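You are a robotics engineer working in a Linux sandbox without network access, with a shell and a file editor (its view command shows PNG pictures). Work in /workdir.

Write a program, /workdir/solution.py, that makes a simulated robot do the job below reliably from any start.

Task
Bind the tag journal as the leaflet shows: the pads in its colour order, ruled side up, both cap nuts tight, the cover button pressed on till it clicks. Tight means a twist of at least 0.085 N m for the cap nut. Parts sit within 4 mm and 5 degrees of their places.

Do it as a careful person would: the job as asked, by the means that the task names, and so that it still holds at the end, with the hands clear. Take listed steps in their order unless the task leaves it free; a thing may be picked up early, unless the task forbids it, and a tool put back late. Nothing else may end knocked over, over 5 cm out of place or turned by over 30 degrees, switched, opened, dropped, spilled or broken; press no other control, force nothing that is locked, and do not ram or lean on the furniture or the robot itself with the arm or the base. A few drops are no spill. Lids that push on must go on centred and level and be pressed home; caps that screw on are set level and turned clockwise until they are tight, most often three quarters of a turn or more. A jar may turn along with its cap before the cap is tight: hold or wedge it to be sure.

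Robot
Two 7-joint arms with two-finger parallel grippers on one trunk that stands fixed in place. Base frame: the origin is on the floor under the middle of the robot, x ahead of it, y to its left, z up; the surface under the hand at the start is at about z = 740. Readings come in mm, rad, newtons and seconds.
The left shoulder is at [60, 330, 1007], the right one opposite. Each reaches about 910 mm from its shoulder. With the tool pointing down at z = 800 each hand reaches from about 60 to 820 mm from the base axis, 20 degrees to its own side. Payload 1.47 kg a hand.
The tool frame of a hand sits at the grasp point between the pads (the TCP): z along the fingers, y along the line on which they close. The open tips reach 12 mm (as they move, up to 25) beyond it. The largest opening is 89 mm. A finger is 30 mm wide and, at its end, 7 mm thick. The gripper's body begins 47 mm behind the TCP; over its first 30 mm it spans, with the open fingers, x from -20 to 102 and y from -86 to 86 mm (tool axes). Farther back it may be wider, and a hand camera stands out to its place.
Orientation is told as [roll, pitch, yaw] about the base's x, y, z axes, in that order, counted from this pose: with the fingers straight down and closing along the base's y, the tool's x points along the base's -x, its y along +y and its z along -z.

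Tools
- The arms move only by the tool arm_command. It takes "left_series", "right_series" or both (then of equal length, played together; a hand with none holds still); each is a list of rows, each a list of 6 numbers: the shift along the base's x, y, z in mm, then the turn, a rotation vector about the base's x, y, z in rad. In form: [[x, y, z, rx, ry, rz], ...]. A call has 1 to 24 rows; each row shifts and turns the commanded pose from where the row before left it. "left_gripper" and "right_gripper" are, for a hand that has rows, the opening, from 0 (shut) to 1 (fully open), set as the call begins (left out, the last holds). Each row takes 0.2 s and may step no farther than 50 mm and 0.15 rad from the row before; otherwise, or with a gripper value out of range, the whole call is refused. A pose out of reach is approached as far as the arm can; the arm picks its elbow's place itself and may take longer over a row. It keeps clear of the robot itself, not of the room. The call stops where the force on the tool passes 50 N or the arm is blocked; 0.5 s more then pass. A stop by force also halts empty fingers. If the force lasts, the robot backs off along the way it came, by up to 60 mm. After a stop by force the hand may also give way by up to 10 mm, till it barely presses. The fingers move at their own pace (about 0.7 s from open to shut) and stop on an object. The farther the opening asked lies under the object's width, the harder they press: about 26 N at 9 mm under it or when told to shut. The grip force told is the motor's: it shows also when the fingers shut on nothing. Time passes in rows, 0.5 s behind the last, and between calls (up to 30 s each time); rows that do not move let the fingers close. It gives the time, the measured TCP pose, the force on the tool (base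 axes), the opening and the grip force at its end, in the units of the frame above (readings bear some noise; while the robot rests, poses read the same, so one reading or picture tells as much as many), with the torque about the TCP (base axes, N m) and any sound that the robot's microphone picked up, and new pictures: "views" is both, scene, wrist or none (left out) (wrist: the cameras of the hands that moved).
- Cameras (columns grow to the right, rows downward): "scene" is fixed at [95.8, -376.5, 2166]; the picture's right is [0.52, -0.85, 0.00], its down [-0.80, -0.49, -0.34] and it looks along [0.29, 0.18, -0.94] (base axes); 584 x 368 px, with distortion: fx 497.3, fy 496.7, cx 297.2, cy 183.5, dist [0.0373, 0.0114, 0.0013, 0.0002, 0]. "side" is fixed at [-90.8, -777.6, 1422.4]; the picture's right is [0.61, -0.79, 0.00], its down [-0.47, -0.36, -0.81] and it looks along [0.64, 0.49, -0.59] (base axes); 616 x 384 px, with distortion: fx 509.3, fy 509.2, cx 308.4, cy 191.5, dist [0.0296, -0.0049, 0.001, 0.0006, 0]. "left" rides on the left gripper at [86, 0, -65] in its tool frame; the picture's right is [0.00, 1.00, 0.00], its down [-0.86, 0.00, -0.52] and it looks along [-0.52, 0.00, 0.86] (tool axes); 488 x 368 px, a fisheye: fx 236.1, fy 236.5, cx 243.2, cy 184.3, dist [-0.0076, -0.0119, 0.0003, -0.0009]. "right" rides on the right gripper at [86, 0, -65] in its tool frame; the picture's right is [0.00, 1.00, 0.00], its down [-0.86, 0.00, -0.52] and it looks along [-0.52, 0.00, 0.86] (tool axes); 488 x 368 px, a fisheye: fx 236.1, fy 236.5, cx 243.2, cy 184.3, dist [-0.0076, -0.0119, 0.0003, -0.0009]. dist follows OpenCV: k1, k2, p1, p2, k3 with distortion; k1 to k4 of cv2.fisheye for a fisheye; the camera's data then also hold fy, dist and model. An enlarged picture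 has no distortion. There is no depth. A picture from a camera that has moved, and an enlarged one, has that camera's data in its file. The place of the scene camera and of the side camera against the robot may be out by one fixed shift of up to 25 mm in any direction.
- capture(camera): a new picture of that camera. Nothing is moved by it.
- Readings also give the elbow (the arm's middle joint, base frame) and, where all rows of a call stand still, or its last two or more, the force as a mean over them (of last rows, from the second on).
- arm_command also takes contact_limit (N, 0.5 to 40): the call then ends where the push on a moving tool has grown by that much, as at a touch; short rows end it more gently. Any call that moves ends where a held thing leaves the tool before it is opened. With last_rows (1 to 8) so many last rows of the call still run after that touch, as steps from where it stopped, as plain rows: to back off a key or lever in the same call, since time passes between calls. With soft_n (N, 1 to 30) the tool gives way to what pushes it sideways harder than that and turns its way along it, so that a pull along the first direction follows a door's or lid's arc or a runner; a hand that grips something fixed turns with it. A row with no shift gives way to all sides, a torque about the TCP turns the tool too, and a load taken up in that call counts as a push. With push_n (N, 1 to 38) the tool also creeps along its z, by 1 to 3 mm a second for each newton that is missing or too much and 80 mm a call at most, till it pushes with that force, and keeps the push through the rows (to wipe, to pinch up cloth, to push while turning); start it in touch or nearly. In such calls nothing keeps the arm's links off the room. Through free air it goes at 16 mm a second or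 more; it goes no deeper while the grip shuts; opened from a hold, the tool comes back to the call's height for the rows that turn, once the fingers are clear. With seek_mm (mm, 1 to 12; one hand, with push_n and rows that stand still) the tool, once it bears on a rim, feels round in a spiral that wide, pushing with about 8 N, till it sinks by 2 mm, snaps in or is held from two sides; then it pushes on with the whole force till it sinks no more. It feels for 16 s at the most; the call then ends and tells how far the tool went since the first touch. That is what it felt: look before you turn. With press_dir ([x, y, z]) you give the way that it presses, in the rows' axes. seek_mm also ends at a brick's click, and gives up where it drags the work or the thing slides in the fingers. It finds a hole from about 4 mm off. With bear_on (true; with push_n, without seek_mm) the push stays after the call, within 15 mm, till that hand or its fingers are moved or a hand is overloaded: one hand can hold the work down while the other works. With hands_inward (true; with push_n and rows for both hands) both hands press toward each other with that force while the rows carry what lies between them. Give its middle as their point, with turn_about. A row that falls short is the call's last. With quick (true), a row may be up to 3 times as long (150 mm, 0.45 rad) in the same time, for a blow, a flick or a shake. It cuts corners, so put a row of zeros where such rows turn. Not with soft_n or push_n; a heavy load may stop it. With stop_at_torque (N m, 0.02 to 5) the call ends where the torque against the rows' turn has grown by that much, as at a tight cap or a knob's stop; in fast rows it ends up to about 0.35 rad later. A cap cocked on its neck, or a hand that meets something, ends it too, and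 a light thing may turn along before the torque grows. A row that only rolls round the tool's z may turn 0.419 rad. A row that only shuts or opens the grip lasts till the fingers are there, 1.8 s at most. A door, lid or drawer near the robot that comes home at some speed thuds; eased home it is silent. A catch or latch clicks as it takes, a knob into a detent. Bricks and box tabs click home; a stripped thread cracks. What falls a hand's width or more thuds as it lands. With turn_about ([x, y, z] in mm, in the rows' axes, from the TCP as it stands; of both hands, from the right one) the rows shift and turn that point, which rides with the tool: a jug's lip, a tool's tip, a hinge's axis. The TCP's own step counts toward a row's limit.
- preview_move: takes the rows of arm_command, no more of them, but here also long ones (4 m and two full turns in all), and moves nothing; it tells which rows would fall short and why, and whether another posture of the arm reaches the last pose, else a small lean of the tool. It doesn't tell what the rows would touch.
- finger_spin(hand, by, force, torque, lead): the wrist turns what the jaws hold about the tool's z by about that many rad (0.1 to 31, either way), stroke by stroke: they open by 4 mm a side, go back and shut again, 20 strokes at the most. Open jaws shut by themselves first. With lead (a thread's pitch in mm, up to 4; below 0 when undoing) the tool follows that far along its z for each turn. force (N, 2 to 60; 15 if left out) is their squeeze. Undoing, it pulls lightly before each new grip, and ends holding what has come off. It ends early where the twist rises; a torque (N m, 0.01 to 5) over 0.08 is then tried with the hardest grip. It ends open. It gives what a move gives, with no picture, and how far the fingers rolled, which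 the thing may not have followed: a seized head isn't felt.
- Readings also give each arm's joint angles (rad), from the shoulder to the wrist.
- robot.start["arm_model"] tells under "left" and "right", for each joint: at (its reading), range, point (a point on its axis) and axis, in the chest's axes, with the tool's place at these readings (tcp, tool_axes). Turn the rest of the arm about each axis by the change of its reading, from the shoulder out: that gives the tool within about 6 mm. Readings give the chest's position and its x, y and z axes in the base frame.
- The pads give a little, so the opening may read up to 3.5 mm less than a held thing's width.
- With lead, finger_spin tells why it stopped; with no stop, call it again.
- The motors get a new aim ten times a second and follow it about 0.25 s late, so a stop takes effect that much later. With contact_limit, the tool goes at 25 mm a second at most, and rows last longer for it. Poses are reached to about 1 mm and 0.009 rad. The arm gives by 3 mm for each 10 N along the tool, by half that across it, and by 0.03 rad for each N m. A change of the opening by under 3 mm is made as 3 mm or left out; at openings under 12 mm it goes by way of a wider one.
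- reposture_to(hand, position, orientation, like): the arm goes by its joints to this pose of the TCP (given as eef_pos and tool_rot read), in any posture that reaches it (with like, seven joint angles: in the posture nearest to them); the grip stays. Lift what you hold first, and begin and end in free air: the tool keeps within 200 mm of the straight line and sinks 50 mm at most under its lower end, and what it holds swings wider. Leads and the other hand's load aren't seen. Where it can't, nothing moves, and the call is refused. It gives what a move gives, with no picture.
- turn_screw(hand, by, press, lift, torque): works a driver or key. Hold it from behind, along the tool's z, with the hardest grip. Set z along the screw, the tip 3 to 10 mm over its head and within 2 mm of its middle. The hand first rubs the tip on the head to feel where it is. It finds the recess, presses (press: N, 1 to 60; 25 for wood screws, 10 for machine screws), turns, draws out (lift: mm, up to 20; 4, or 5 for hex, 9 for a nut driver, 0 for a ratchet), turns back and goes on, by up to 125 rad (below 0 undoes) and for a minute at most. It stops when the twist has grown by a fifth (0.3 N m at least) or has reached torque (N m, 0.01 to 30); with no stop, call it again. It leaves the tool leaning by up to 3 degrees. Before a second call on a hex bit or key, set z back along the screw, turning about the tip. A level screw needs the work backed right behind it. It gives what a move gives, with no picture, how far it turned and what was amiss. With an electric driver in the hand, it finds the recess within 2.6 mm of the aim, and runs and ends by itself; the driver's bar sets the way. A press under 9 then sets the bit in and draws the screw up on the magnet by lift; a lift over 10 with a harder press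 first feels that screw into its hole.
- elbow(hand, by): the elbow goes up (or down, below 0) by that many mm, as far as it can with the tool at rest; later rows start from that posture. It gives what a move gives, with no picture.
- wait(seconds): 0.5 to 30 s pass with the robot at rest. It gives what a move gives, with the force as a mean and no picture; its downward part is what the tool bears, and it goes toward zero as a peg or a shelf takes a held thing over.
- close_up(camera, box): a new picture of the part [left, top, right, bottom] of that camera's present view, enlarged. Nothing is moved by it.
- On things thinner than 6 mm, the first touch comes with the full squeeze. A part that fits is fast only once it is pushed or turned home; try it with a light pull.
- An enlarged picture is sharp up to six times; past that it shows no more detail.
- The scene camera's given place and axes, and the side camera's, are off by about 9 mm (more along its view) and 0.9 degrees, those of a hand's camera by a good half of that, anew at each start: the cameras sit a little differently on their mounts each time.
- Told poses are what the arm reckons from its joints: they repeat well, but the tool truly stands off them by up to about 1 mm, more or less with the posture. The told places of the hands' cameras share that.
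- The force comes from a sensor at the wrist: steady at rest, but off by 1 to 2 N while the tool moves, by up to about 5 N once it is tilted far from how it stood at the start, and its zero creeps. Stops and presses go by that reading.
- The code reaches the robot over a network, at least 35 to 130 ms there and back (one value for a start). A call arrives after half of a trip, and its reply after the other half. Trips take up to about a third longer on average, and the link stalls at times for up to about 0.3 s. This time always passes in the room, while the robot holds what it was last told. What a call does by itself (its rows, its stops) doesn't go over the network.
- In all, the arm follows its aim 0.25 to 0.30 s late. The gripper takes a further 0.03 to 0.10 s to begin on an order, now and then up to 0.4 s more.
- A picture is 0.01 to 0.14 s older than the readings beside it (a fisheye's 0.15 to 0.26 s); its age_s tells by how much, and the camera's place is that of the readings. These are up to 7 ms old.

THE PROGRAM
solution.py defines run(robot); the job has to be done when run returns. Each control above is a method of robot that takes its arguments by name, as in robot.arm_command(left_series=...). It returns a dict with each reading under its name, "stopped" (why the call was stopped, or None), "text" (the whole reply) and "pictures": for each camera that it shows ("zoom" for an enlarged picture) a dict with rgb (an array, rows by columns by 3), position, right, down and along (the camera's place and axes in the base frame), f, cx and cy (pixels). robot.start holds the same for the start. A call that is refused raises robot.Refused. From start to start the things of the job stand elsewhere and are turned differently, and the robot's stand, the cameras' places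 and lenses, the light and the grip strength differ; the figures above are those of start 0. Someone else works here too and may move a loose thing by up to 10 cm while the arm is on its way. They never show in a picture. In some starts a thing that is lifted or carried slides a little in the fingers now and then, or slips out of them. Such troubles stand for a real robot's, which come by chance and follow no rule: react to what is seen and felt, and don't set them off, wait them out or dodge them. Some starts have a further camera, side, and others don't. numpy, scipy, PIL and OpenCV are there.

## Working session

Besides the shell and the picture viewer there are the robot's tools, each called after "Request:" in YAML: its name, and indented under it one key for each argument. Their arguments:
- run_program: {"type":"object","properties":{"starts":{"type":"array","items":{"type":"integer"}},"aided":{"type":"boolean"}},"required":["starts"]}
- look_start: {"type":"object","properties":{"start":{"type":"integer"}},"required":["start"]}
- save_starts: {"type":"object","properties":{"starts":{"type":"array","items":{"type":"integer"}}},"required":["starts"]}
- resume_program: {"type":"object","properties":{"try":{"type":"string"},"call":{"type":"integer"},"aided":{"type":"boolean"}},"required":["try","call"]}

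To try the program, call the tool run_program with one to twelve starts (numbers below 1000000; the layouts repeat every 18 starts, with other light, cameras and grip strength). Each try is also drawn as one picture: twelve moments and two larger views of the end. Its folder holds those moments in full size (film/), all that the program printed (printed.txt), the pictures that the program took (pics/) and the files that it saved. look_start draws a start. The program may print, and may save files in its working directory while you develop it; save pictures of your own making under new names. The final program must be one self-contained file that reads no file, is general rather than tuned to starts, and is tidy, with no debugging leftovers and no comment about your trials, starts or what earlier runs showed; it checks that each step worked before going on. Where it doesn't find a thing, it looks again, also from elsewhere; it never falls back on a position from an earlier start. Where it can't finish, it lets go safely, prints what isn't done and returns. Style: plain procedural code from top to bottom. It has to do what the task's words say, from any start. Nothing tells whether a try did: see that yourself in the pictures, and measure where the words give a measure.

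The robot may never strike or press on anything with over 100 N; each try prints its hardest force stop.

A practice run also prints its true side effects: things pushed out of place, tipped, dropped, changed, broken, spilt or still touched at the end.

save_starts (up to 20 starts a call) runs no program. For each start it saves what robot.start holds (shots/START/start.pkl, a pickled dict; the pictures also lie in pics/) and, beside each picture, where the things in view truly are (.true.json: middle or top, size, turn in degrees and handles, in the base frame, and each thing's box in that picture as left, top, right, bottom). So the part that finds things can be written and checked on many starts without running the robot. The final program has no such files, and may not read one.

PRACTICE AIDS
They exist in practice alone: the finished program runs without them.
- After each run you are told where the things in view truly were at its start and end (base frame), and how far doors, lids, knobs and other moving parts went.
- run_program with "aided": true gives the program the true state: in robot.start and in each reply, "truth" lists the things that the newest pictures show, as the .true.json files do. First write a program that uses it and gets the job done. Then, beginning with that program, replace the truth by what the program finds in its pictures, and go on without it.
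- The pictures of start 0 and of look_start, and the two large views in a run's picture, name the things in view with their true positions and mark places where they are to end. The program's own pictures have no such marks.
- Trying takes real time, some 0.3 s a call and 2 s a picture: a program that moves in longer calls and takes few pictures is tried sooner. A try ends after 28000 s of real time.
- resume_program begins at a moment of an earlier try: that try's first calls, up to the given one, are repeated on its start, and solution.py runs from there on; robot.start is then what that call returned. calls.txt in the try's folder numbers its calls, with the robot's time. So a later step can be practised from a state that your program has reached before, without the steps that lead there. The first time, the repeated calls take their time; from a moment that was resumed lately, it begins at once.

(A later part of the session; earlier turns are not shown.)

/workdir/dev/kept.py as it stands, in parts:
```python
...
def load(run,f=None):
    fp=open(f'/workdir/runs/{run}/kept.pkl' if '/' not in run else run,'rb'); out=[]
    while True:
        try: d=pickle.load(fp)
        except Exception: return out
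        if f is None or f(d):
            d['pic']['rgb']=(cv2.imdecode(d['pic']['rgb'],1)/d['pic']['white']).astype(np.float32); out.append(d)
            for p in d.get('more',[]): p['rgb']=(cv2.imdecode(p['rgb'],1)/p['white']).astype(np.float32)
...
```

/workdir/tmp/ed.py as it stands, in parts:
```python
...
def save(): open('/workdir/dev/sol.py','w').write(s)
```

```bash
cd /workdir && sed -n 720,1300p dev/sol.py
```

```text
    pose[2] = max(pose[2], TABLE + 7) + SIZES[kind][2] - 7
    log("stance", kind, abs(stripes), hollow, pose)  # dev
    return kind, pose


def is_ruled(pic, pose):
    """Whether fine lines run across the face of a pad."""
    face = np.log(sample(pic, place(pose, grid([0, 0, 0], 20, 0.25))).mean(-1) + 2)
    fine = (face - cv2.GaussianBlur(face, (0, 0), 4))[8:-8, 8:-8]
    return fine.mean(1).std() > 1.6 * fine.mean(0).std()


def shows_socket(pic, pose):
    """Whether a sharp edge runs round the middle of the button's face."""
    points = grid(pose, 8, 0.2)
    light = cv2.GaussianBlur(np.log(sample(pic, points).mean(-1) + 2), (0, 0), 1.5)
    slope, radius = np.hypot(*np.gradient(light)), np.linalg.norm(points - pose[:3], axis=-1)
    return slope[np.abs(radius - 3.5) < 0.6].mean() > 6 * slope[np.abs(radius - 6) < 1].mean()


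def measure(pics, kind, rough):
    """The kind and the pose of the part in close-ups from above, or None if they do not show one."""
    if kind == "nut":
        keep("stance", pics[0], more=pics[1:], rough=rough)  # dev
        kind, rough = nut_stance(pics, rough)
        if kind != "nut":
            return kind and (kind, rough)
    if kind in HOLES:
        length, width, depth = SIZES[kind]
        line, spread, slack = rectangle(length, width), [5, 5, 10, 0.1, 0.1, 0.1], length / 30 + 3
    else:
        line, spread, slack, depth = outline(kind), [5, 5, 10, 0, 0, 0], 2, 0
    fits = []
    leaning = [(10, 0.4, 0), (10, -0.4, 0), (15, 0.7, 0), (0, 0, 0.4), (0, 0, -0.4)] * (kind in HOLES)
    for rise, tilt, roll in [(0, 0, 0), (8, 0, 0), (-8, 0, 0), (16, 0, 0), *leaning]:
        pose, agree, _ = fit(pics[:1], line, rough + [0, 0, rise, 0, tilt, roll], spread, slack, depth)
        if len(pics) > 1:
            pose, both, _ = fit(pics, line, pose, spread, slack, depth)
            agree = (agree + both) / 2
        fits.append((pose, agree))
        if agree > 0.85:
            break
    pose, agree = max(fits, key=lambda result: result[1])
    log("measure", kind, pose, np.array([f[1] for f in fits]))  # dev
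    if kind == "pad" and agree > 0.6 and not is_ruled(pics[0], pose):
        raise Setback("its ruled side is not up")
    if kind == "strip" and abs(pose[4]) < 0.2:
        pose[4] = 0
    if kind in HOLES:
        return (kind, facing(pics[0], kind, pose)) if agree > 0.6 else None
    if kind == "button" and agree > 0.55 and shows_socket(pics[0], pose):
        kind = "upturned button"
    pose[2] = max(pose[2], TABLE + SIZES[kind][2])
    if kind == "button" and 0.55 < agree < 0.85 and clutter(pose, 20, 2)[1].mean() > 0.1:
        return "leaning button", np.r_[pose[:2], rough[2] + 4, 0, 0, 0]
    return (kind, pose) if agree > (0.6 if kind == "nut" else 0.55) else None


def tip_over(robot, kind, rough, pic):
    """Brush across what may be a part standing on edge, just above the height of the things that lie flat."""
    gx, gy = np.gradient(cv2.GaussianBlur(np.log(sample(pic, grid(rough, 12, 0.5)).mean(-1) + 2), (0, 0), 1))
    across, ground, options = np.angle(((gx + 1j * gy) ** 2).sum()) / 2, relief(pic, kind, rough), []
    for hand, side, turn in itertools.product(SHOULDERS, (-1, 1), (-np.pi / 2, np.pi / 2)):
        twist = wrap(across + turn - bearing(hand, rough))
        along = side * np.r_[np.cos(across), np.sin(across), 0, 0, 0, 0]
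        start = np.r_[rough[:2], TABLE + 16 + tip(0), bearing(hand, rough) + twist, 0, 0] - 28 * along
        cost = (risk(hand, start, 0) + risk(hand, start + 40 * along, 0) + 0.1 * abs(twist) + (hand == "left")
                + 3 * blocked(ground, raised(start + 45 * along, -15), 0))
        options.append((cost, hand, start, along))
    cost, hand, start, along = min(options, key=lambda option: option[0])
    log("tip over", cost, hand, start, along[:2])  # dev
    if cost < np.inf:
        FAILED.append(start)
        travel(robot, hand, raised(start, 40), 0, still=1)
        go(robot, hand, start, touch=4)
        go(robot, hand, AIM[hand] + 40 * along, touch=4)
        go(robot, hand, raised(AIM[hand], 40))


def inspect(robot, part, guess, thorough):
    """Look closely where a part is thought to be; if thorough, tip over what resembles it but does not lie flat.

    Gives its kind, its pose and a picture, or else None; and the places round about that look like it.
    """
    _, kind, colour = part
    large = kind in ("pad", "cover")
    point = resting(kind, guess)
    left, right = (np.linalg.norm(point[:2] - shoulder[:2]) for shoulder in SHOULDERS.values())
    hand = "right" if right < max(left, 700) else "left"
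    heading = bearing(hand, point)
    if large:
        heading += wrap(2 * (guess[3] - heading)) / 2
    if not go_above(robot, hand, point, 195 if large else 165, heading):
        return None, []
    pic = picture(robot, hand)
    keep("wide", pic, part=part, point=point)  # dev
    found = ranked([(score - np.linalg.norm(pose[:2] - point[:2]) / 400, pose)
                    for score, pose in spot(pic, kind, colour, point, 200 if large else 140)], kind)
    log("inspect", part[0], point, [np.r_[f[:4], c] for c, f in found[:3]])  # dev
    rough = next((pose for _, pose in found if is_near(pose, [point], 12)), None)
    if rough is None:
        return None, found
    pics = [picture(robot, hand, rough[:3], 88 if large else 42)]
    aside = place(np.r_[rough[:3], heading, 0, 0], [-15, 50, 0])
    if kind in ("strip", "nut") and go_above(robot, hand, aside, 165, heading):
        pics.append(picture(robot, hand, rough[:3], 42))
    result = measure(pics, kind, rough)
    if thorough and not result and kind in ("strip", "button"):
        tip_over(robot, kind, rough, pic)
    return result and (*result, pic), found


def locate(robot, part):
    """Follow the leads to a part, then what the survey shows, then a new survey; the likeliest place first."""
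    name, kind, colour = part
    places = [(2, pose) for pose in LEADS[name]]
    for source, looks in (("leads", 4), ("survey", 7), ("new survey", 16)):
        if source == "new survey":
            survey(robot, (450, 150, -780, -500, -200))
            places, VISITED[:] = [], []
        if source != "leads":
            places += sightings(kind, colour)
        for _ in range(looks):
            places = [(score, pose) for score, pose in places if not is_near(pose, VISITED, 10)]
            if not places:
                break
            VISITED.append(max(places, key=lambda option: option[0])[1])
            result, others = inspect(robot, part, VISITED[-1], source == "new survey")
            if result:
                LEADS[name], VISITED[:] = [result[1]], []
                return result
            places += others
    raise Setback("it is not found")


# Handling a part

def grasps(kind, pose, ground):
    """Ways to take a part, as (cost, hand, hand's pose, part's kind and pose, whether it can go straight on)."""
    if kind == "strip":
        yield from grasps("crosswise strip", compose(pose, np.r_[0, 0, 0, np.pi / 2, 0, 0]), ground)
    length, width, height = SIZES[kind]
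    usual, above = HOLDS[kind]
    if kind in HOLES and (pose[2] > TABLE + 23 or abs(pose[5]) > 0.15):
        above = 1.8
    rolled = 10 * (abs(pose[5]) > 0.32 and pose[2] < TABLE + 30)
    turns = np.radians(np.arange(-180, 180, 15 if length == width else 180))
    shifts = [(tilt, usual) for tilt in (0, 0.3, 0.45, 0.6, 0.75, 0.9, 1.05)]
    shifts += [(0, side * ahead) for side in (-1, 1) for ahead in ((24, 60, 71) if length > 100 else (6, 12))]
    for hand, turn, (tilt, ahead) in itertools.product(SHOULDERS, turns, shifts):
        turned = compose(pose, np.r_[0, 0, 0, turn, 0, 0])
        askew = bool(turn) and kind in (*HOLES, "lying nut")
        corner = min(15, 2 / np.tan(tilt)) if tilt else 15 - ahead
        fingertip = compose(turned, np.r_[-corner, 0, above - height, 0, tilt, 0])
        grasp = compose(fingertip, np.r_[15, 0, tip(width), 0, 0, 0])
        twist = wrap(grasp[3] - bearing(hand, grasp))
        grasp[3] = bearing(hand, grasp) + twist
        plain = tilt == 0 and ahead == usual and not askew
        direct = plain and hand == "right" and (kind in HOLES or kind in RIMS)
        crowded = blocked(ground, grasp, width + 12) ** (0.5 if length == width else 1)
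        cost = (risk(hand, grasp, width + 12) + strain(hand, lifted(hand, grasp)) + 2 * tilt + 0.1 * abs(twist)
                + askew * (1 + 2 * abs(np.sin(2 * turn))) + (not plain) + (not direct) + (hand == "left")
                + 13 * crowded + abs(ahead) / 200 + rolled)
        yield cost, hand, grasp, kind, turned if length == width and not askew else pose, direct


def way_out(kind, part, ground):
    """The shift that takes a part to the freest place near by, with room for the fingers."""
    length, width, _ = SIZES[kind]
    points, options = ground[::2, ::2], []
    x, y, _ = np.moveaxis(local(np.r_[part[:4], 0, 0], points), -1, 0)
    outside = (np.abs(x) > length / 2 + 4) | (np.abs(y) > width / 2 + 4)
    weight = (points[..., 2] > 0) * outside + 3 * (beside_journal(points) < 20) * (length != width)
    for distance, angle in itertools.product((18, 30, 45, 60, 80), np.radians(np.arange(0, 360, 22.5))):
        dx, dy = distance * np.cos(angle), distance * np.sin(angle)
        covered = [(np.abs(x - k * dx) < length / 2) & (np.abs(y - k * dy) < width / 2) for k in np.linspace(0.2, 1, 5)]
        if length == width:
            cost = 30 * np.any(covered, 0) + 2 * (np.hypot(x - dx, y - dy) < width / 2 + 20)
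        else:
            fingers = (np.abs(x - dx) < 26) & (np.abs(y - dy) < width / 2 + 22)
            cost = 3 * fingers + np.any(covered, 0) + covered[-1]
        shift = np.r_[axes([0, 0, 0, part[3], 0, 0]) @ [dx, dy, 0], 0, 0, 0]
        options.append(((weight * cost).sum() + distance + max(0, part[0] - 700) * shift[0] / 20, shift))
    return min(options, key=lambda option: option[0])[1]


def draw_clear(robot, kind, part, ground):
    """Slide a part away from what keeps the fingers from its sides, with shut fingers on its middle."""
    options, shift = [], way_out(kind, part, ground)
    for hand, tilt, turn in itertools.product(SHOULDERS, (0, 0.45, 0.75, 1), np.linspace(-1.6, 1.6, 9)):
        pose = compose(np.r_[part[:3], bearing(hand, part) + turn, tilt, 0], np.r_[15 * (tilt > 0), 0, tip(0), 0, 0, 0])
        cost = sum(risk(hand, stop, 0) + 10 * blocked(ground, stop, 0) * (kind not in HOLES)
                   for stop in (pose, pose + shift))
        options.append((cost + tilt + abs(turn) / 10 + (hand == "left"), hand, pose))
    cost, hand, pose = min(options, key=lambda option: option[0])
    if cost == np.inf:
        raise Setback("it is out of reach")
    travel(robot, hand, raised(pose, 40), 0)
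    go(robot, hand, raised(pose, -15), touch=4)
    if told(hand)[2] > pose[2] + 7:
        raise Setback("the fingers do not get down to it")
    rows = [[0.0] * 6] * 2 + [(shift / 16).tolist()] * 16
    note(hand, robot.arm_command(**{hand + "_series": rows}, push_n=6, press_dir=[0, 0, -1]))
    log("draw", pose, shift, told(hand), NOW["stopped"])  # dev
    go(robot, hand, raised(AIM[hand], 30))


def push_along(robot, kind, part, ground):
    """Push a plate lengthwise on its rest, so that one end comes to stand out from its neighbour."""
    length, width, height = SIZES[kind]
    options = []
    for hand, side, turn in itertools.product(SHOULDERS, (-1, 1), (0, np.pi)):
        twist = wrap(part[3] + turn - bearing(hand, part))
        end = np.r_[place(part, [-side * length / 2, 0, -height]), bearing(hand, part) + twist, 0, 0]
        along = side * np.r_[np.cos(part[3]), np.sin(part[3]), 0, 0, 0, 0]
        pose, grasp = raised(end - 21 * along, tip(24)), raised(end + (length + 12) * along, tip(width))
        cost = (risk(hand, pose, 24) + risk(hand, grasp, width + 12) + 0.1 * abs(twist) + (hand == "left")
                + 10 * blocked(ground, pose, 24) + 20 * blocked(ground, grasp, width + 12))
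        options.append((cost, hand, pose, along))
    cost, hand, pose, along = min(options, key=lambda option: option[0])
    if cost == np.inf:
        raise Setback("it is out of reach")
    travel(robot, hand, raised(pose, 40), 24, still=1)
    go(robot, hand, pose, touch=4)
    log("push along", pose, along[:2], cost, told(hand)[2] - pose[2])  # dev
    go(robot, hand, raised(AIM[hand] + 31 * along, 0.5), touch=8)
    go(robot, hand, AIM[hand] - 4 * along, raised(AIM[hand] - 4 * along, 30))


def make_room(robot, kind, part, ground):
    """Shift a part that the fingers cannot get round."""
    on_rest = kind in ("pad", "cover") and part[2] > TABLE + 12 and beside_journal(part[:3]) > 60
    (push_along if on_rest else draw_clear)(robot, kind, part, ground)


def pick_up(robot, hand, kind, pose, grasp):
    """Close the fingers on a part. Gives False where they are stopped on their way down to it."""
    width = SIZES[kind][1]
    FAILED.append(grasp)
    travel(robot, hand, raised(grasp, 50), width + 12, still=1)
    go(robot, hand, grasp, touch=5)
    short = told(hand)[2] - grasp[2]
    if short < 2.5 or kind not in HOLES:
        go(robot, hand, raised(AIM[hand], 1.0 * (short > 1.5)), width=width - 9, still=4)
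    log("pick", kind, hand, grasp, short, NOW[hand + "_width"])  # dev
    if abs(NOW[hand + "_width"] - width) > 3.5:
        go(robot, hand, width=max(width + 12, NOW[hand + "_width"] + 4), still=3)
        go(robot, hand, raised(AIM[hand], 30))
        if short > (1 if kind in ("pad", "cover") else 4):
            return False
        raise Setback("the fingers did not close on it")
    FAILED.pop()
    HELD[hand] = kind, compose(inverse(told(hand)), pose)
    return True


def holds(hand):
    return hand in HELD and NOW[hand + "_width"] > SIZES[HELD[hand][0]][1] - 4


def let_go(robot, hand):
    go(robot, hand, raised(AIM[hand], 0.5))
    go(robot, hand, width=NOW[hand + "_width"] + 10, still=3)
    del HELD[hand]
    go(robot, hand, raised(AIM[hand], 25))
    go(robot, hand, lifted(hand, AIM[hand]), width=OPEN)


def put_aside(robot, hand):
    """Set the held part down on a free part of the table, tipping a toppled nut over. Gives its pose there."""
    kind, held = HELD[hand]
    tilt = np.clip(-held[4] * np.cos(held[3]), -0.3, 1.1)
    if kind.endswith(" nut") and abs(wrap(held[3])) + abs(held[4]) < 0.15:
        tilt = 1.1
    points, busy = clutter([440, -100], 240, 4)
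    room = cv2.distanceTransform(np.pad(~busy, 1).astype(np.uint8), cv2.DIST_L2, 5)[1:-1, 1:-1] * 4
    lowest = 15 * np.sin(abs(tilt)) + tip(SIZES[kind][1]) * np.cos(tilt)
    wanted = min(room.max(), 100 if SIZES[kind][0] > 100 or tilt > 1 else 60)
    options = []
    for point, gap in zip(points[::5, ::5].reshape(-1, 3), room[::5, ::5].ravel()):
        for heading in (-1.9, -1.4, -0.7, 0, 0.7, 1.4) if gap > 0.6 * wanted else ():
            pose = np.r_[point[:2], TABLE + lowest, heading, tilt, 0]
            pose[:2] -= (axes(pose) @ held[:3])[:2]
            lie = wrap(heading + held[3] - (kind == "crosswise strip") * np.pi / 2)
            cost = (risk(hand, pose, 60) + strain("right", np.r_[pose[:3], lie, 0, 0])
                    + 2 * (kind.endswith("strip") and abs(lie) > 1.2)
                    + max(0, wanted - gap) / 10 + np.linalg.norm(pose[:2] - AIM[hand][:2]) / 400
                    + (hand == "left") * max(0, -40 - point[1]) / 20 + max(0, 340 - point[0]) / 40
                    + 0.4 * abs(abs(heading - bearing(hand, point)) - 1.3 * (tilt > 0.2)) + is_near(pose, FAILED, 30))
            options.append((cost, pose))
    _, pose = min(options, key=lambda option: option[0])
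    FAILED.append(pose)
    travel(robot, hand, raised(pose, 30), still=1)
    go(robot, hand, raised(pose, -2), touch=4)
    log("aside", hand, pose, told(hand)[2] - pose[2])  # dev
    FAILED.pop()
    let_go(robot, hand)
    return compose(pose, held)


def turn_over(robot, hand, button):
    """Turn an upturned button in two quarter turns, taking a new hold while it stands on its edge."""
    hold, options = np.r_[10.5, 0, tip(22) - 4, 0, 0, 0], []
    for turn in (-1.9, -1.3, -0.7, 0.7, 1.3, 1.9):
        steep, level = (compose(np.r_[button[:2], TABLE + height, bearing(hand, button) + turn, tilt, 0], hold)
                        for height, tilt in ((6.5, 1.1), (11.5, -0.3)))
        options.append((risk(hand, steep, 34) + risk(hand, level, 34), steep, level))
    _, steep, level = min(options, key=lambda option: option[0])
    for rise in (0, 4.5):
        if not pick_up(robot, hand, "upturned button", button, raised(steep, rise)):
            raise Setback("it could not be turned over")
        travel(robot, hand, raised(level, 15), still=1)
        go(robot, hand, raised(level, -2), touch=3)
        log("turn over", told(hand) - level, NOW[hand + "_width"])  # dev
        let_go(robot, hand)


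def in_hand(robot):
    """Look how the part sits in the right hand, where it may have slid."""
    kind, expected = HELD["right"]
    plate, hand, line = kind in HOLES, told("right"), outline(kind)
    if plate:
        x, y, _ = place(expected, line[:, :3]).T
        line = line[(x > 25) | (np.abs(y) < 24) & (x > -15)]
    pose = compose(hand, expected)
    pic = picture(robot, "right", place(pose, [HOLES.get(kind, 0), 0, 0]), 40 if plate else 20)
    fits = []
    for x, z, tilt in ((0, 0, 0), (0, -4, 0), (0, 4, 0), (5, 0, 0), (-5, 0, 0), (0, 0, 0.1), (0, 0, -0.1)):
        fits.append(fit([pic], line, compose(pose, np.r_[x, 0, z, 0, tilt, 0]), [2, 2, 2, 0.03 * plate, 0.1, 0.02],
                        4 if plate else 2, SIZES[kind][2] * plate))
        if fits[-1][1] > 0.75:
            break
    pose, agree, _ = max(fits, key=lambda result: result[1])
    held = compose(inverse(hand), pose)
    log("in hand", kind, held, held - expected, np.array([f[1] for f in fits]))  # dev
    if agree < 0.6 or abs(held[4]) > (0.3 if plate else 0.15):
        raise Setback("it does not sit in the fingers as it should")
    HELD["right"] = kind, held


def set_on(robot, target, point, pin_top):
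    """Bring the held part over the pins and lower it, most exactly at the given point of its underside.

    Gives how far above the target it comes to bear, or minus infinity if it meets nothing.
    """
    kind, held = HELD["right"]
    hover = raised(target, pin_top + 5 - place(target, point)[2])
    above = compose(raised(hover, 10), inverse(held * BETWEEN_JAWS))
    if kind in ("pad", "cover") and beside_journal(AIM["right"][:3]) > 0:
        travel(robot, "right", above - np.r_[160 * axes(target)[:, 0], 0, 0, 0], still=0)
    travel(robot, "right", above)
    if kind != "button":
        in_hand(robot)
    held = HELD["right"][1] * BETWEEN_JAWS
    if kind in RIMS:
        held = np.r_[place(held, point) - point, 0, 0, 0]
    for _ in range(5):
        go(robot, "right", compose(hover, inverse(held)))
        reached = compose(told("right"), held)
        miss = place(reached, point) - place(target, point)
        if np.linalg.norm(miss[:2]) < 0.35 and abs(reached[3] - target[3]) < 0.012:
            break
    log("line up", miss, reached[3:] - target[3:])  # dev
    go(robot, "right", raised(AIM["right"], -miss[2] - 5), still=0, touch=4)
    height = (place(compose(told("right"), held), point) - place(target, point))[2]
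    log("lower", height, NOW["stopped"] is not None)  # dev
    return height if NOW["stopped"] else -np.inf


# The steps of the leaflet

def seat(kind):
    """The pose that the next plate has when it is threaded on the posts."""
    return compose(SCENE["journal"], np.r_[-HOLES[kind], 0, SIZES[kind][2], 0, 0, 0])


def is_seated(kind, pose):
    holes = [[HOLES[kind], y, 0] for y in (-18, 18)]
    miss = place(pose, holes) - place(seat(kind), holes)
    return np.abs(miss[:, :2]).max() < 2.5 and np.abs(miss[:, 2]).max() < 4


def thread_plate(robot, kind):
    """Lower a pad, the cover or the strip over the posts and let go."""
    for nudge in NUDGES:
        target = seat(kind) + [*nudge, 0, 0, 0, 0]
        height = set_on(robot, target, np.array([HOLES[kind], 0, -SIZES[kind][2]]), POST_TOP)
        if -5 < height < POST_TOP - SCENE["journal"][2] - 5:
            return let_go(robot, "right")
        find_posts(robot)
    raise Setback("its holes do not go over the posts")


def square_up(robot):
    """Close the jaws on the sides of the stack, so that its plates lie straight."""
    grasp = np.r_[place(SCENE["journal"], [-62, 0, 0])[:2], BOARD_TOP + 3 + tip(56), SCENE["journal"][3], 0, 0]
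    travel(robot, "right", raised(grasp, 75), 78, still=1)
    go(robot, "right", grasp, touch=5)
    go(robot, "right", width=53, still=4)
    log("square", grasp, told("right"), NOW["right_width"], NOW["right_wrist_force"])  # dev
    go(robot, "right", width=78, still=3)


def set_nut(robot, post):
    """Stand the held cap nut on its post, and press it down lightly before letting go."""
    for attempt, nudge in enumerate(NUDGES):
        target = np.r_[post[:2] + nudge, POST_TOP - 4 + 13, 0, 0, 0]
        height = set_on(robot, target, np.array([0, 0, -13]), POST_TOP)
        if height > -5:
            before = AIM["right"][2]
            note("right", robot.arm_command(right_series=[[0.0] * 6] * 6, push_n=5))
            height += AIM["right"][2] - before
            log("nut pushed", told("right"), NOW["right_wrist_force"], height)  # dev
        if -5 < height < 2 + 0.3 * attempt:
            go(robot, "right", width=22, still=3)
            del HELD["right"]
            return
        post[:] = find_pin(robot, "post", post, 5)
    raise Setback("it does not go on its post")


def spin_nut(robot, grasp, turn, twist):
    """Turn a nut clockwise, by so much at the most. Tells whether it has reached the twist."""
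    go(robot, "right", np.r_[grasp[:3], AIM["right"][3], 0, 0], width=22)
    stopped = note("right", robot.finger_spin(hand="right", by=turn, force=15, torque=twist, lead=0.8))["stopped"] or ""
    log("spin", twist, told("right"), NOW["right_grip_force"], NOW["text"].split("\n")[-3:])  # dev
    if "on nothing" in stopped or NOW["right_width"] < 16:
        raise Setback("the fingers lost it")
    return "torque asked for" in stopped


def tighten_nut(robot, post):
    """Screw the nut on its post down till it is tight, and look that it sits on the strip."""
    down = np.r_[post[:2], SCENE["journal"][2] + 13, 0, 0, 0]
    grasp = raised(down, 4 - 13 + tip(14))
    if np.linalg.norm(AIM["right"][:3] - grasp[:3]) > 15:
        travel(robot, "right", raised(grasp, 30), 26, still=1)
        go(robot, "right", grasp, touch=5)
    if not any(spin_nut(robot, grasp, 12, TIGHT) for _ in range(8)):
        raise Setback("it does not get tight")
    spin_nut(robot, grasp, 2, SNUG)
    go(robot, "right", np.r_[post[:2], down[2] + 20, AIM["right"][3], 0, 0], width=26, still=4)
    pic = picture(robot, "right", down[:3], 20)
    fits = [fit([pic], outline("nut"), raised(down, rise), [1, 1, 4, 0, 0, 0], 2) for rise in (-4, -1.5, 1)]
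    pose, agree, _ = max(fits, key=lambda result: result[1])
    log("seated nut", pose - down, np.array([f[1] for f in fits]))  # dev
    if agree < 0.5 or pose[2] > down[2] + 2.5:
        raise Setback("it is not down on the strip")
    CAPPED.append(post)


def press_button(robot, stud):
    """Press the held button on the cover's stud till it clicks, or else holds against a light pull."""
    if set_on(robot, np.r_[stud[:2], stud[2] - 3 + 8.5, 0, 0, 0], np.array([0, 0, -8.5]), stud[2] + 1) < -5:
        stud[:] = find_pin(robot, "stud", stud, 8)
        raise Setback("it does not meet the stud")
    heard = NOW["text"]
    for push in ({"push_n": 13}, {"push_n": 20, "seek_mm": 5}, {"push_n": 30}):
        heard += note("right", robot.arm_command(right_series=[[0.0] * 6] * 8, **push))["text"]
        log("push", push, told("right"), NOW["text"].split("\n")[-2:])  # dev
        if re.search("heard:.*(snap|click)", heard):
            return let_go(robot, "right")
    pressed = AIM["right"]
    go(robot, "right", raised(pressed, 23), still=4)
    log("pull", NOW["right_wrist_force"])  # dev
    if NOW["right_wrist_force"][2] > -2.5:
        raise Setback("it does not click")
    go(robot, "right", pressed, touch=8)
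    let_go(robot, "right")


def find_target(robot, kind):
    """Measure what the next part goes on: both posts, the next bare post or the stud."""
    if kind == "button":
        return find_pin(robot, "stud", place(SCENE["journal"], [-97, 0, -1]), 8)
    if kind == "nut":
        square_up(robot)
        return find_post(robot, -18 if CAPPED else 18)
    return find_posts(robot)


def fit_part(robot, part, pin):
    """Fetch a part, by way of the table in front if the right hand cannot take it as it is, and put it on."""
    for _ in range(8):
        joints = NOW["right_joint angles"]
        if abs(joints[0]) > 1.6 or joints[5] < 0:
            park(robot, "right")
        kind, pose, pic = locate(robot, part)
        if kind in HOLES and is_seated(kind, pose):
            log("seated", kind, pose - seat(kind))  # dev
            SCENE["journal"][2] += SIZES[kind][2]
            return
        if kind == "nut" and np.linalg.norm(pose[:2] - pin[:2]) < 6:
            return tighten_nut(robot, np.r_[pose[:2], pin[2]])
        ground = relief(pic, kind, pose)
        cost, hand, grasp, kind, pose, direct = min(grasps(kind, pose, ground), key=lambda option: option[0])
        log("grasp", kind, cost, hand, grasp, direct)  # dev
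        if cost > (10 if kind.endswith(tuple(HOLES)) else 25):
            make_room(robot, kind, pose, ground)
            continue
        if not pick_up(robot, hand, kind, pose, grasp):
            if beside_journal(pose[:3]) > 0:
                make_room(robot, kind, pose, ground)
            raise Setback("something is in the fingers' way")
        if not direct:
            LEADS[part[0]][0] = put_aside(robot, hand)
            if kind == "upturned button":
                turn_over(robot, hand, LEADS[part[0]][0])
            park(robot, hand)
        elif kind in HOLES:
            thread_plate(robot, kind)
            LEADS[part[0]][0] = seat(kind)
        elif kind == "button":
            return press_button(robot, pin)
        else:
            set_nut(robot, pin)
            LEADS[part[0]][0] = np.r_[pin, 0, 0, 0]
            return tighten_nut(robot, pin)
    raise Setback("it could not be brought to its place")


def clear_hands(robot, name):
    """Put down what is held, note where a part was left or lost, and take the hands away."""
    for hand in SHOULDERS:
        try:
            if holds(hand):
                LEADS[name].insert(0, put_aside(robot, hand))
        finally:
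            if hand in HELD and not holds(hand):
                LEADS[name].insert(0, AIM[hand])
                del HELD[hand]
            if hand not in HELD and NOW[hand + "_grip_force"] > 3:
                go(robot, hand, width=NOW[hand + "_width"] + 10, still=3)
            park(robot, hand)


def persist(robot, name, step, *arguments):
    """Try a step till it works, getting the hands clear after each setback."""
    LEADS.setdefault(name, [])
    for attempt in range(12):
        try:
            if attempt:
                clear_hands(robot, name)
            return step(robot, *arguments)
        except (Setback, robot.Refused, ValueError) as setback:
            print(f"{name}: {setback}")
            log("SETBACK", name, setback)  # dev
    raise Setback(name)


def run(robot):
    for hand in SHOULDERS:
        note(hand, robot.start)
        lens = prepared(robot.start["pictures"][hand])
        LENS[hand] = dict(lens, position=local(AIM[hand], lens["position"]), axes=axes(AIM[hand]).T @ lens["axes"],
                          error=np.zeros(6))
    todo = [("pads", "pad", None), ("cover", "cover", RED), ("strip", "strip", BLACK),
            ("first cap nut", "nut", BRASS), ("second cap nut", "nut", BRASS), ("button", "button", None)]
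    try:
        persist(robot, "start", clear_hands, "start")
        todo[:1] = persist(robot, "looking round", get_ready)
        while todo:
            name, kind, _ = todo[0]
            checkpoint(todo)  # dev
            pin = persist(robot, name, find_target, kind)
            persist(robot, name, fit_part, todo[0], pin)
            del todo[0]
        print("The journal is bound.")
    except Setback:
        print("Not done:", ", ".join(name for name, _, _ in todo))
    try:
        persist(robot, "end", clear_hands, "end")
    except Setback:
        print("The hands could not be taken clear.")
```

```bash
cd /workdir && ls shots | head -40; grep -v '# dev$' dev/sol.py | awk 'length>120' | wc -l
```

```text
0
1
10
11
12
13
14
15
16
17
2
3
4
5
6
7
8
9
0
```

View /workdir/start0/pics/000_scene.png

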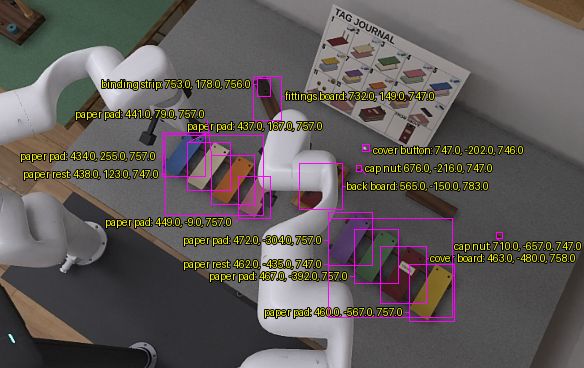

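View /workdir/start0/pics/000_side.png

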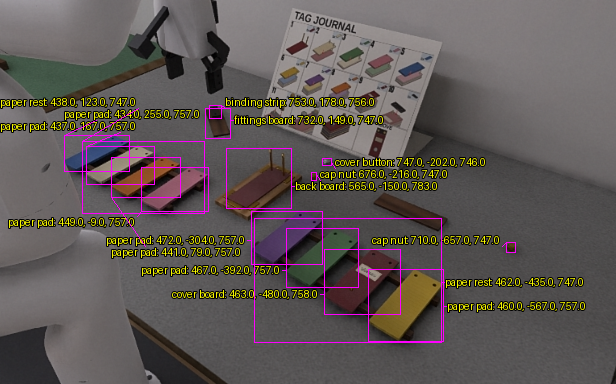

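```bash
cd /workdir && python3 - <<'E'
import json,glob
for s in range(18):
    f=glob.glob(f'shots/{s}/pics/*scene*.true.json')[0]
    d=json.load(open(f))
    if s==0: print(json.dumps(d)[:900])
    items=d if isinstance(d,list) else d.get('things',d)
    ys=[];out=[]
    for it in items:
        p=it.get('middle') or it.get('top')
        ys.append(p[1])
        if 'leaflet' in it['name'] or 'back' in it['name'] or 'table' in it['name']: out.append((it['name'],p))
    print(s,min(ys),max(ys),out)
E
grep -h "^.*leaflet \[" runs/050_start*/log.txt | head -30
```

```text
{"time_s": 0.0, "things": [{"name": "paper pad", "centre": [437.0, 167.0, 757.0], "size": [56.0, 147.0, 6.0], "yaw": -89.0, "tilt": 0, "foot_top_z": [754.0, 760.0], "box": [187, 142, 230, 190]}, {"name": "paper pad", "centre": [467.0, -392.0, 757.0], "size": [56.0, 147.0, 6.0], "yaw": -92.0, "tilt": 0, "foot_top_z": [754.0, 760.0], "box": [354, 229, 398, 283]}, {"name": "paper pad", "centre": [449.0, -9.0, 757.0], "size": [56.0, 147.0, 6.0], "yaw": -86.0, "tilt": 0, "foot_top_z": [754.0, 760.0], "box": [238, 176, 270, 218]}, {"name": "paper pad", "centre": [434.0, 255.0, 757.0], "size": [56.0, 147.0, 6.0], "yaw": -89.0, "tilt": 0, "foot_top_z": [754.0, 760.0], "box": [162, 132, 205, 176]}, {"name": "paper pad", "centre": [460.0, -567.0, 757.0], "size": [56.0, 147.0, 6.0], "yaw": -92.0, "tilt": 0, "foot_top_z": [754.0, 760.0], "box": [409, 264, 454, 321]}, {"name": "paper pad", "centre": 
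37 leaflet [ 800.67 -176.3   740.      0.03    0.      0.  ] 0.24
117 leaflet [ 808.1  -173.6   740.      0.03    0.      0.  ] 0.25
37 leaflet [ 915. -240.  740.    0.    0.    0.] 0.25
114 leaflet [ 914.64 -230.84  740.      0.03    0.      0.  ] 0.25
37 leaflet [ 912.5 -282.5  740.     0.     0.     0. ] 0.26
114 leaflet [ 921.57 -281.92  740.     -0.03    0.      0.  ] 0.25
37 leaflet [761.42 -96.47 740.     0.1    0.     0.  ] 0.25
115 leaflet [761.42 -96.47 740.     0.1    0.     0.  ] 0.25
37 leaflet [806.61 -21.09 740.     0.03   0.     0.  ] 0.25
114 leaflet [809.18 -23.53 740.     0.03   0.     0.  ] 0.25
38 leaflet [ 764.4  -209.4   740.      0.08    0.      0.  ] 0.25
117 leaflet [ 759.61 -212.28  740.      0.08    0.      0.  ] 0.25
37 leaflet [809.18 -23.53 740.     0.03   0.     0.  ] 0.25
114 leaflet [808.51 -27.   740.     0.05   0.     0.  ] 0.25
36 leaflet [ 777.7  -249.65  740.     -0.21    0.      0.  ] 0.25
113 leaflet [ 774.74 -251.57  740.     -0.21    0.      0.  ] 0.25
37 leaflet [ 803.98 -283.84  740.     -0.03    0.      0.  ] 0.26
116 leaflet [ 799.05 -281.21  740.     -0.03    0.      0.  ] 0.25
37 leaflet [ 777.89 -205.34  740.      0.1     0.      0.  ] 0.25
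114 leaflet [ 777.63 -202.85  740.      0.1     0.      0.  ] 0.25
37 leaflet [ 787.5 -230.   740.     0.     0.     0. ] 0.25
116 leaflet [ 787.5 -225.   740.     0.     0.     0. ] 0.25
37 leaflet [ 914.01 -284.22  740.     -0.03    0.      0.  ] 0.25
113 leaflet [ 917.5 -277.5  740.     0.     0.     0. ] 0.25Traceback (most recent call last):
  File "<stdin>", line 10, in <module>
TypeError: 'NoneType' object is not subscriptable
```

```bash
cd /workdir && python3 - <<'E'
import json,glob
for s in range(18):
    f=glob.glob(f'shots/{s}/pics/*scene*.true.json')[0]
    d=json.load(open(f))
    ys=[];xs=[];out=[]
    for it in d['things']:
        p=it.get('centre')
        if not p: out.append(it); continue
        ys.append(p[1]); xs.append(p[0])
        if 'leaflet' in it['name'] or 'back' in it['name'] or 'table' in it['name']: out.append((it['name'],p))
    print(s,min(ys),max(ys),min(xs),max(xs),out)
E
python3 - <<'E'
from PIL import Image
ims=[Image.open(f'/workdir/shots/{s}/pics/000_scene.png').convert('RGB') for s in range(18)]
W,H=440,280
m=Image.new('RGB',(W*4,H*5))
for i,im in enumerate(ims): m.paste(im.resize((W,H)),((i%4)*W,(i//4)*H))
m.save('/workdir/tmp/m.png')
E
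```

```text
0 -657.0 255.0 434.0 753.0 [('back board', [565.0, -150.0, 783.0])]
1 -503.0 280.0 388.0 717.0 [('back board', [565.0, -100.0, 783.0])]
2 -687.0 89.0 495.0 807.0 [('back board', [615.0, -300.0, 783.0])]
3 -593.0 182.0 430.0 729.0 [('back board', [565.0, -200.0, 783.0])]
4 -595.0 190.0 432.0 768.0 [('back board', [565.0, -200.0, 783.0])]
5 -668.0 146.0 445.0 803.0 [('back board', [615.0, -250.0, 783.0])]
6 -597.0 212.0 481.0 792.0 [('back board', [615.0, -200.0, 783.0])]
7 -622.0 203.0 425.0 702.0 [('back board', [565.0, -200.0, 783.0])]
8 -488.0 310.0 419.0 841.0 [('back board', [565.0, -100.0, 783.0])]
9 -575.0 177.0 469.0 778.0 [('back board', [565.0, -200.0, 783.0])]
10 -534.0 262.0 449.0 802.0 [('back board', [565.0, -150.0, 783.0])]
11 -714.0 216.0 493.0 777.0 [('back board', [565.0, -200.0, 783.0])]
12 -608.0 200.0 457.0 750.0 [('back board', [565.0, -200.0, 783.0])]
13 -552.0 232.0 545.0 823.0 [('back board', [665.0, -150.0, 783.0])]
14 -596.0 232.0 534.0 862.0 [('back board', [665.0, -200.0, 783.0])]
15 -585.0 202.0 434.0 858.0 [('back board', [565.0, -200.0, 783.0]), ('leaflet', [858.0, -86.0, 873.0])]
16 -547.0 248.0 400.0 829.0 [('back board', [565.0, -150.0, 783.0])]
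17 -570.0 227.0 395.0 711.0 [('back board', [565.0, -200.0, 783.0])]
```

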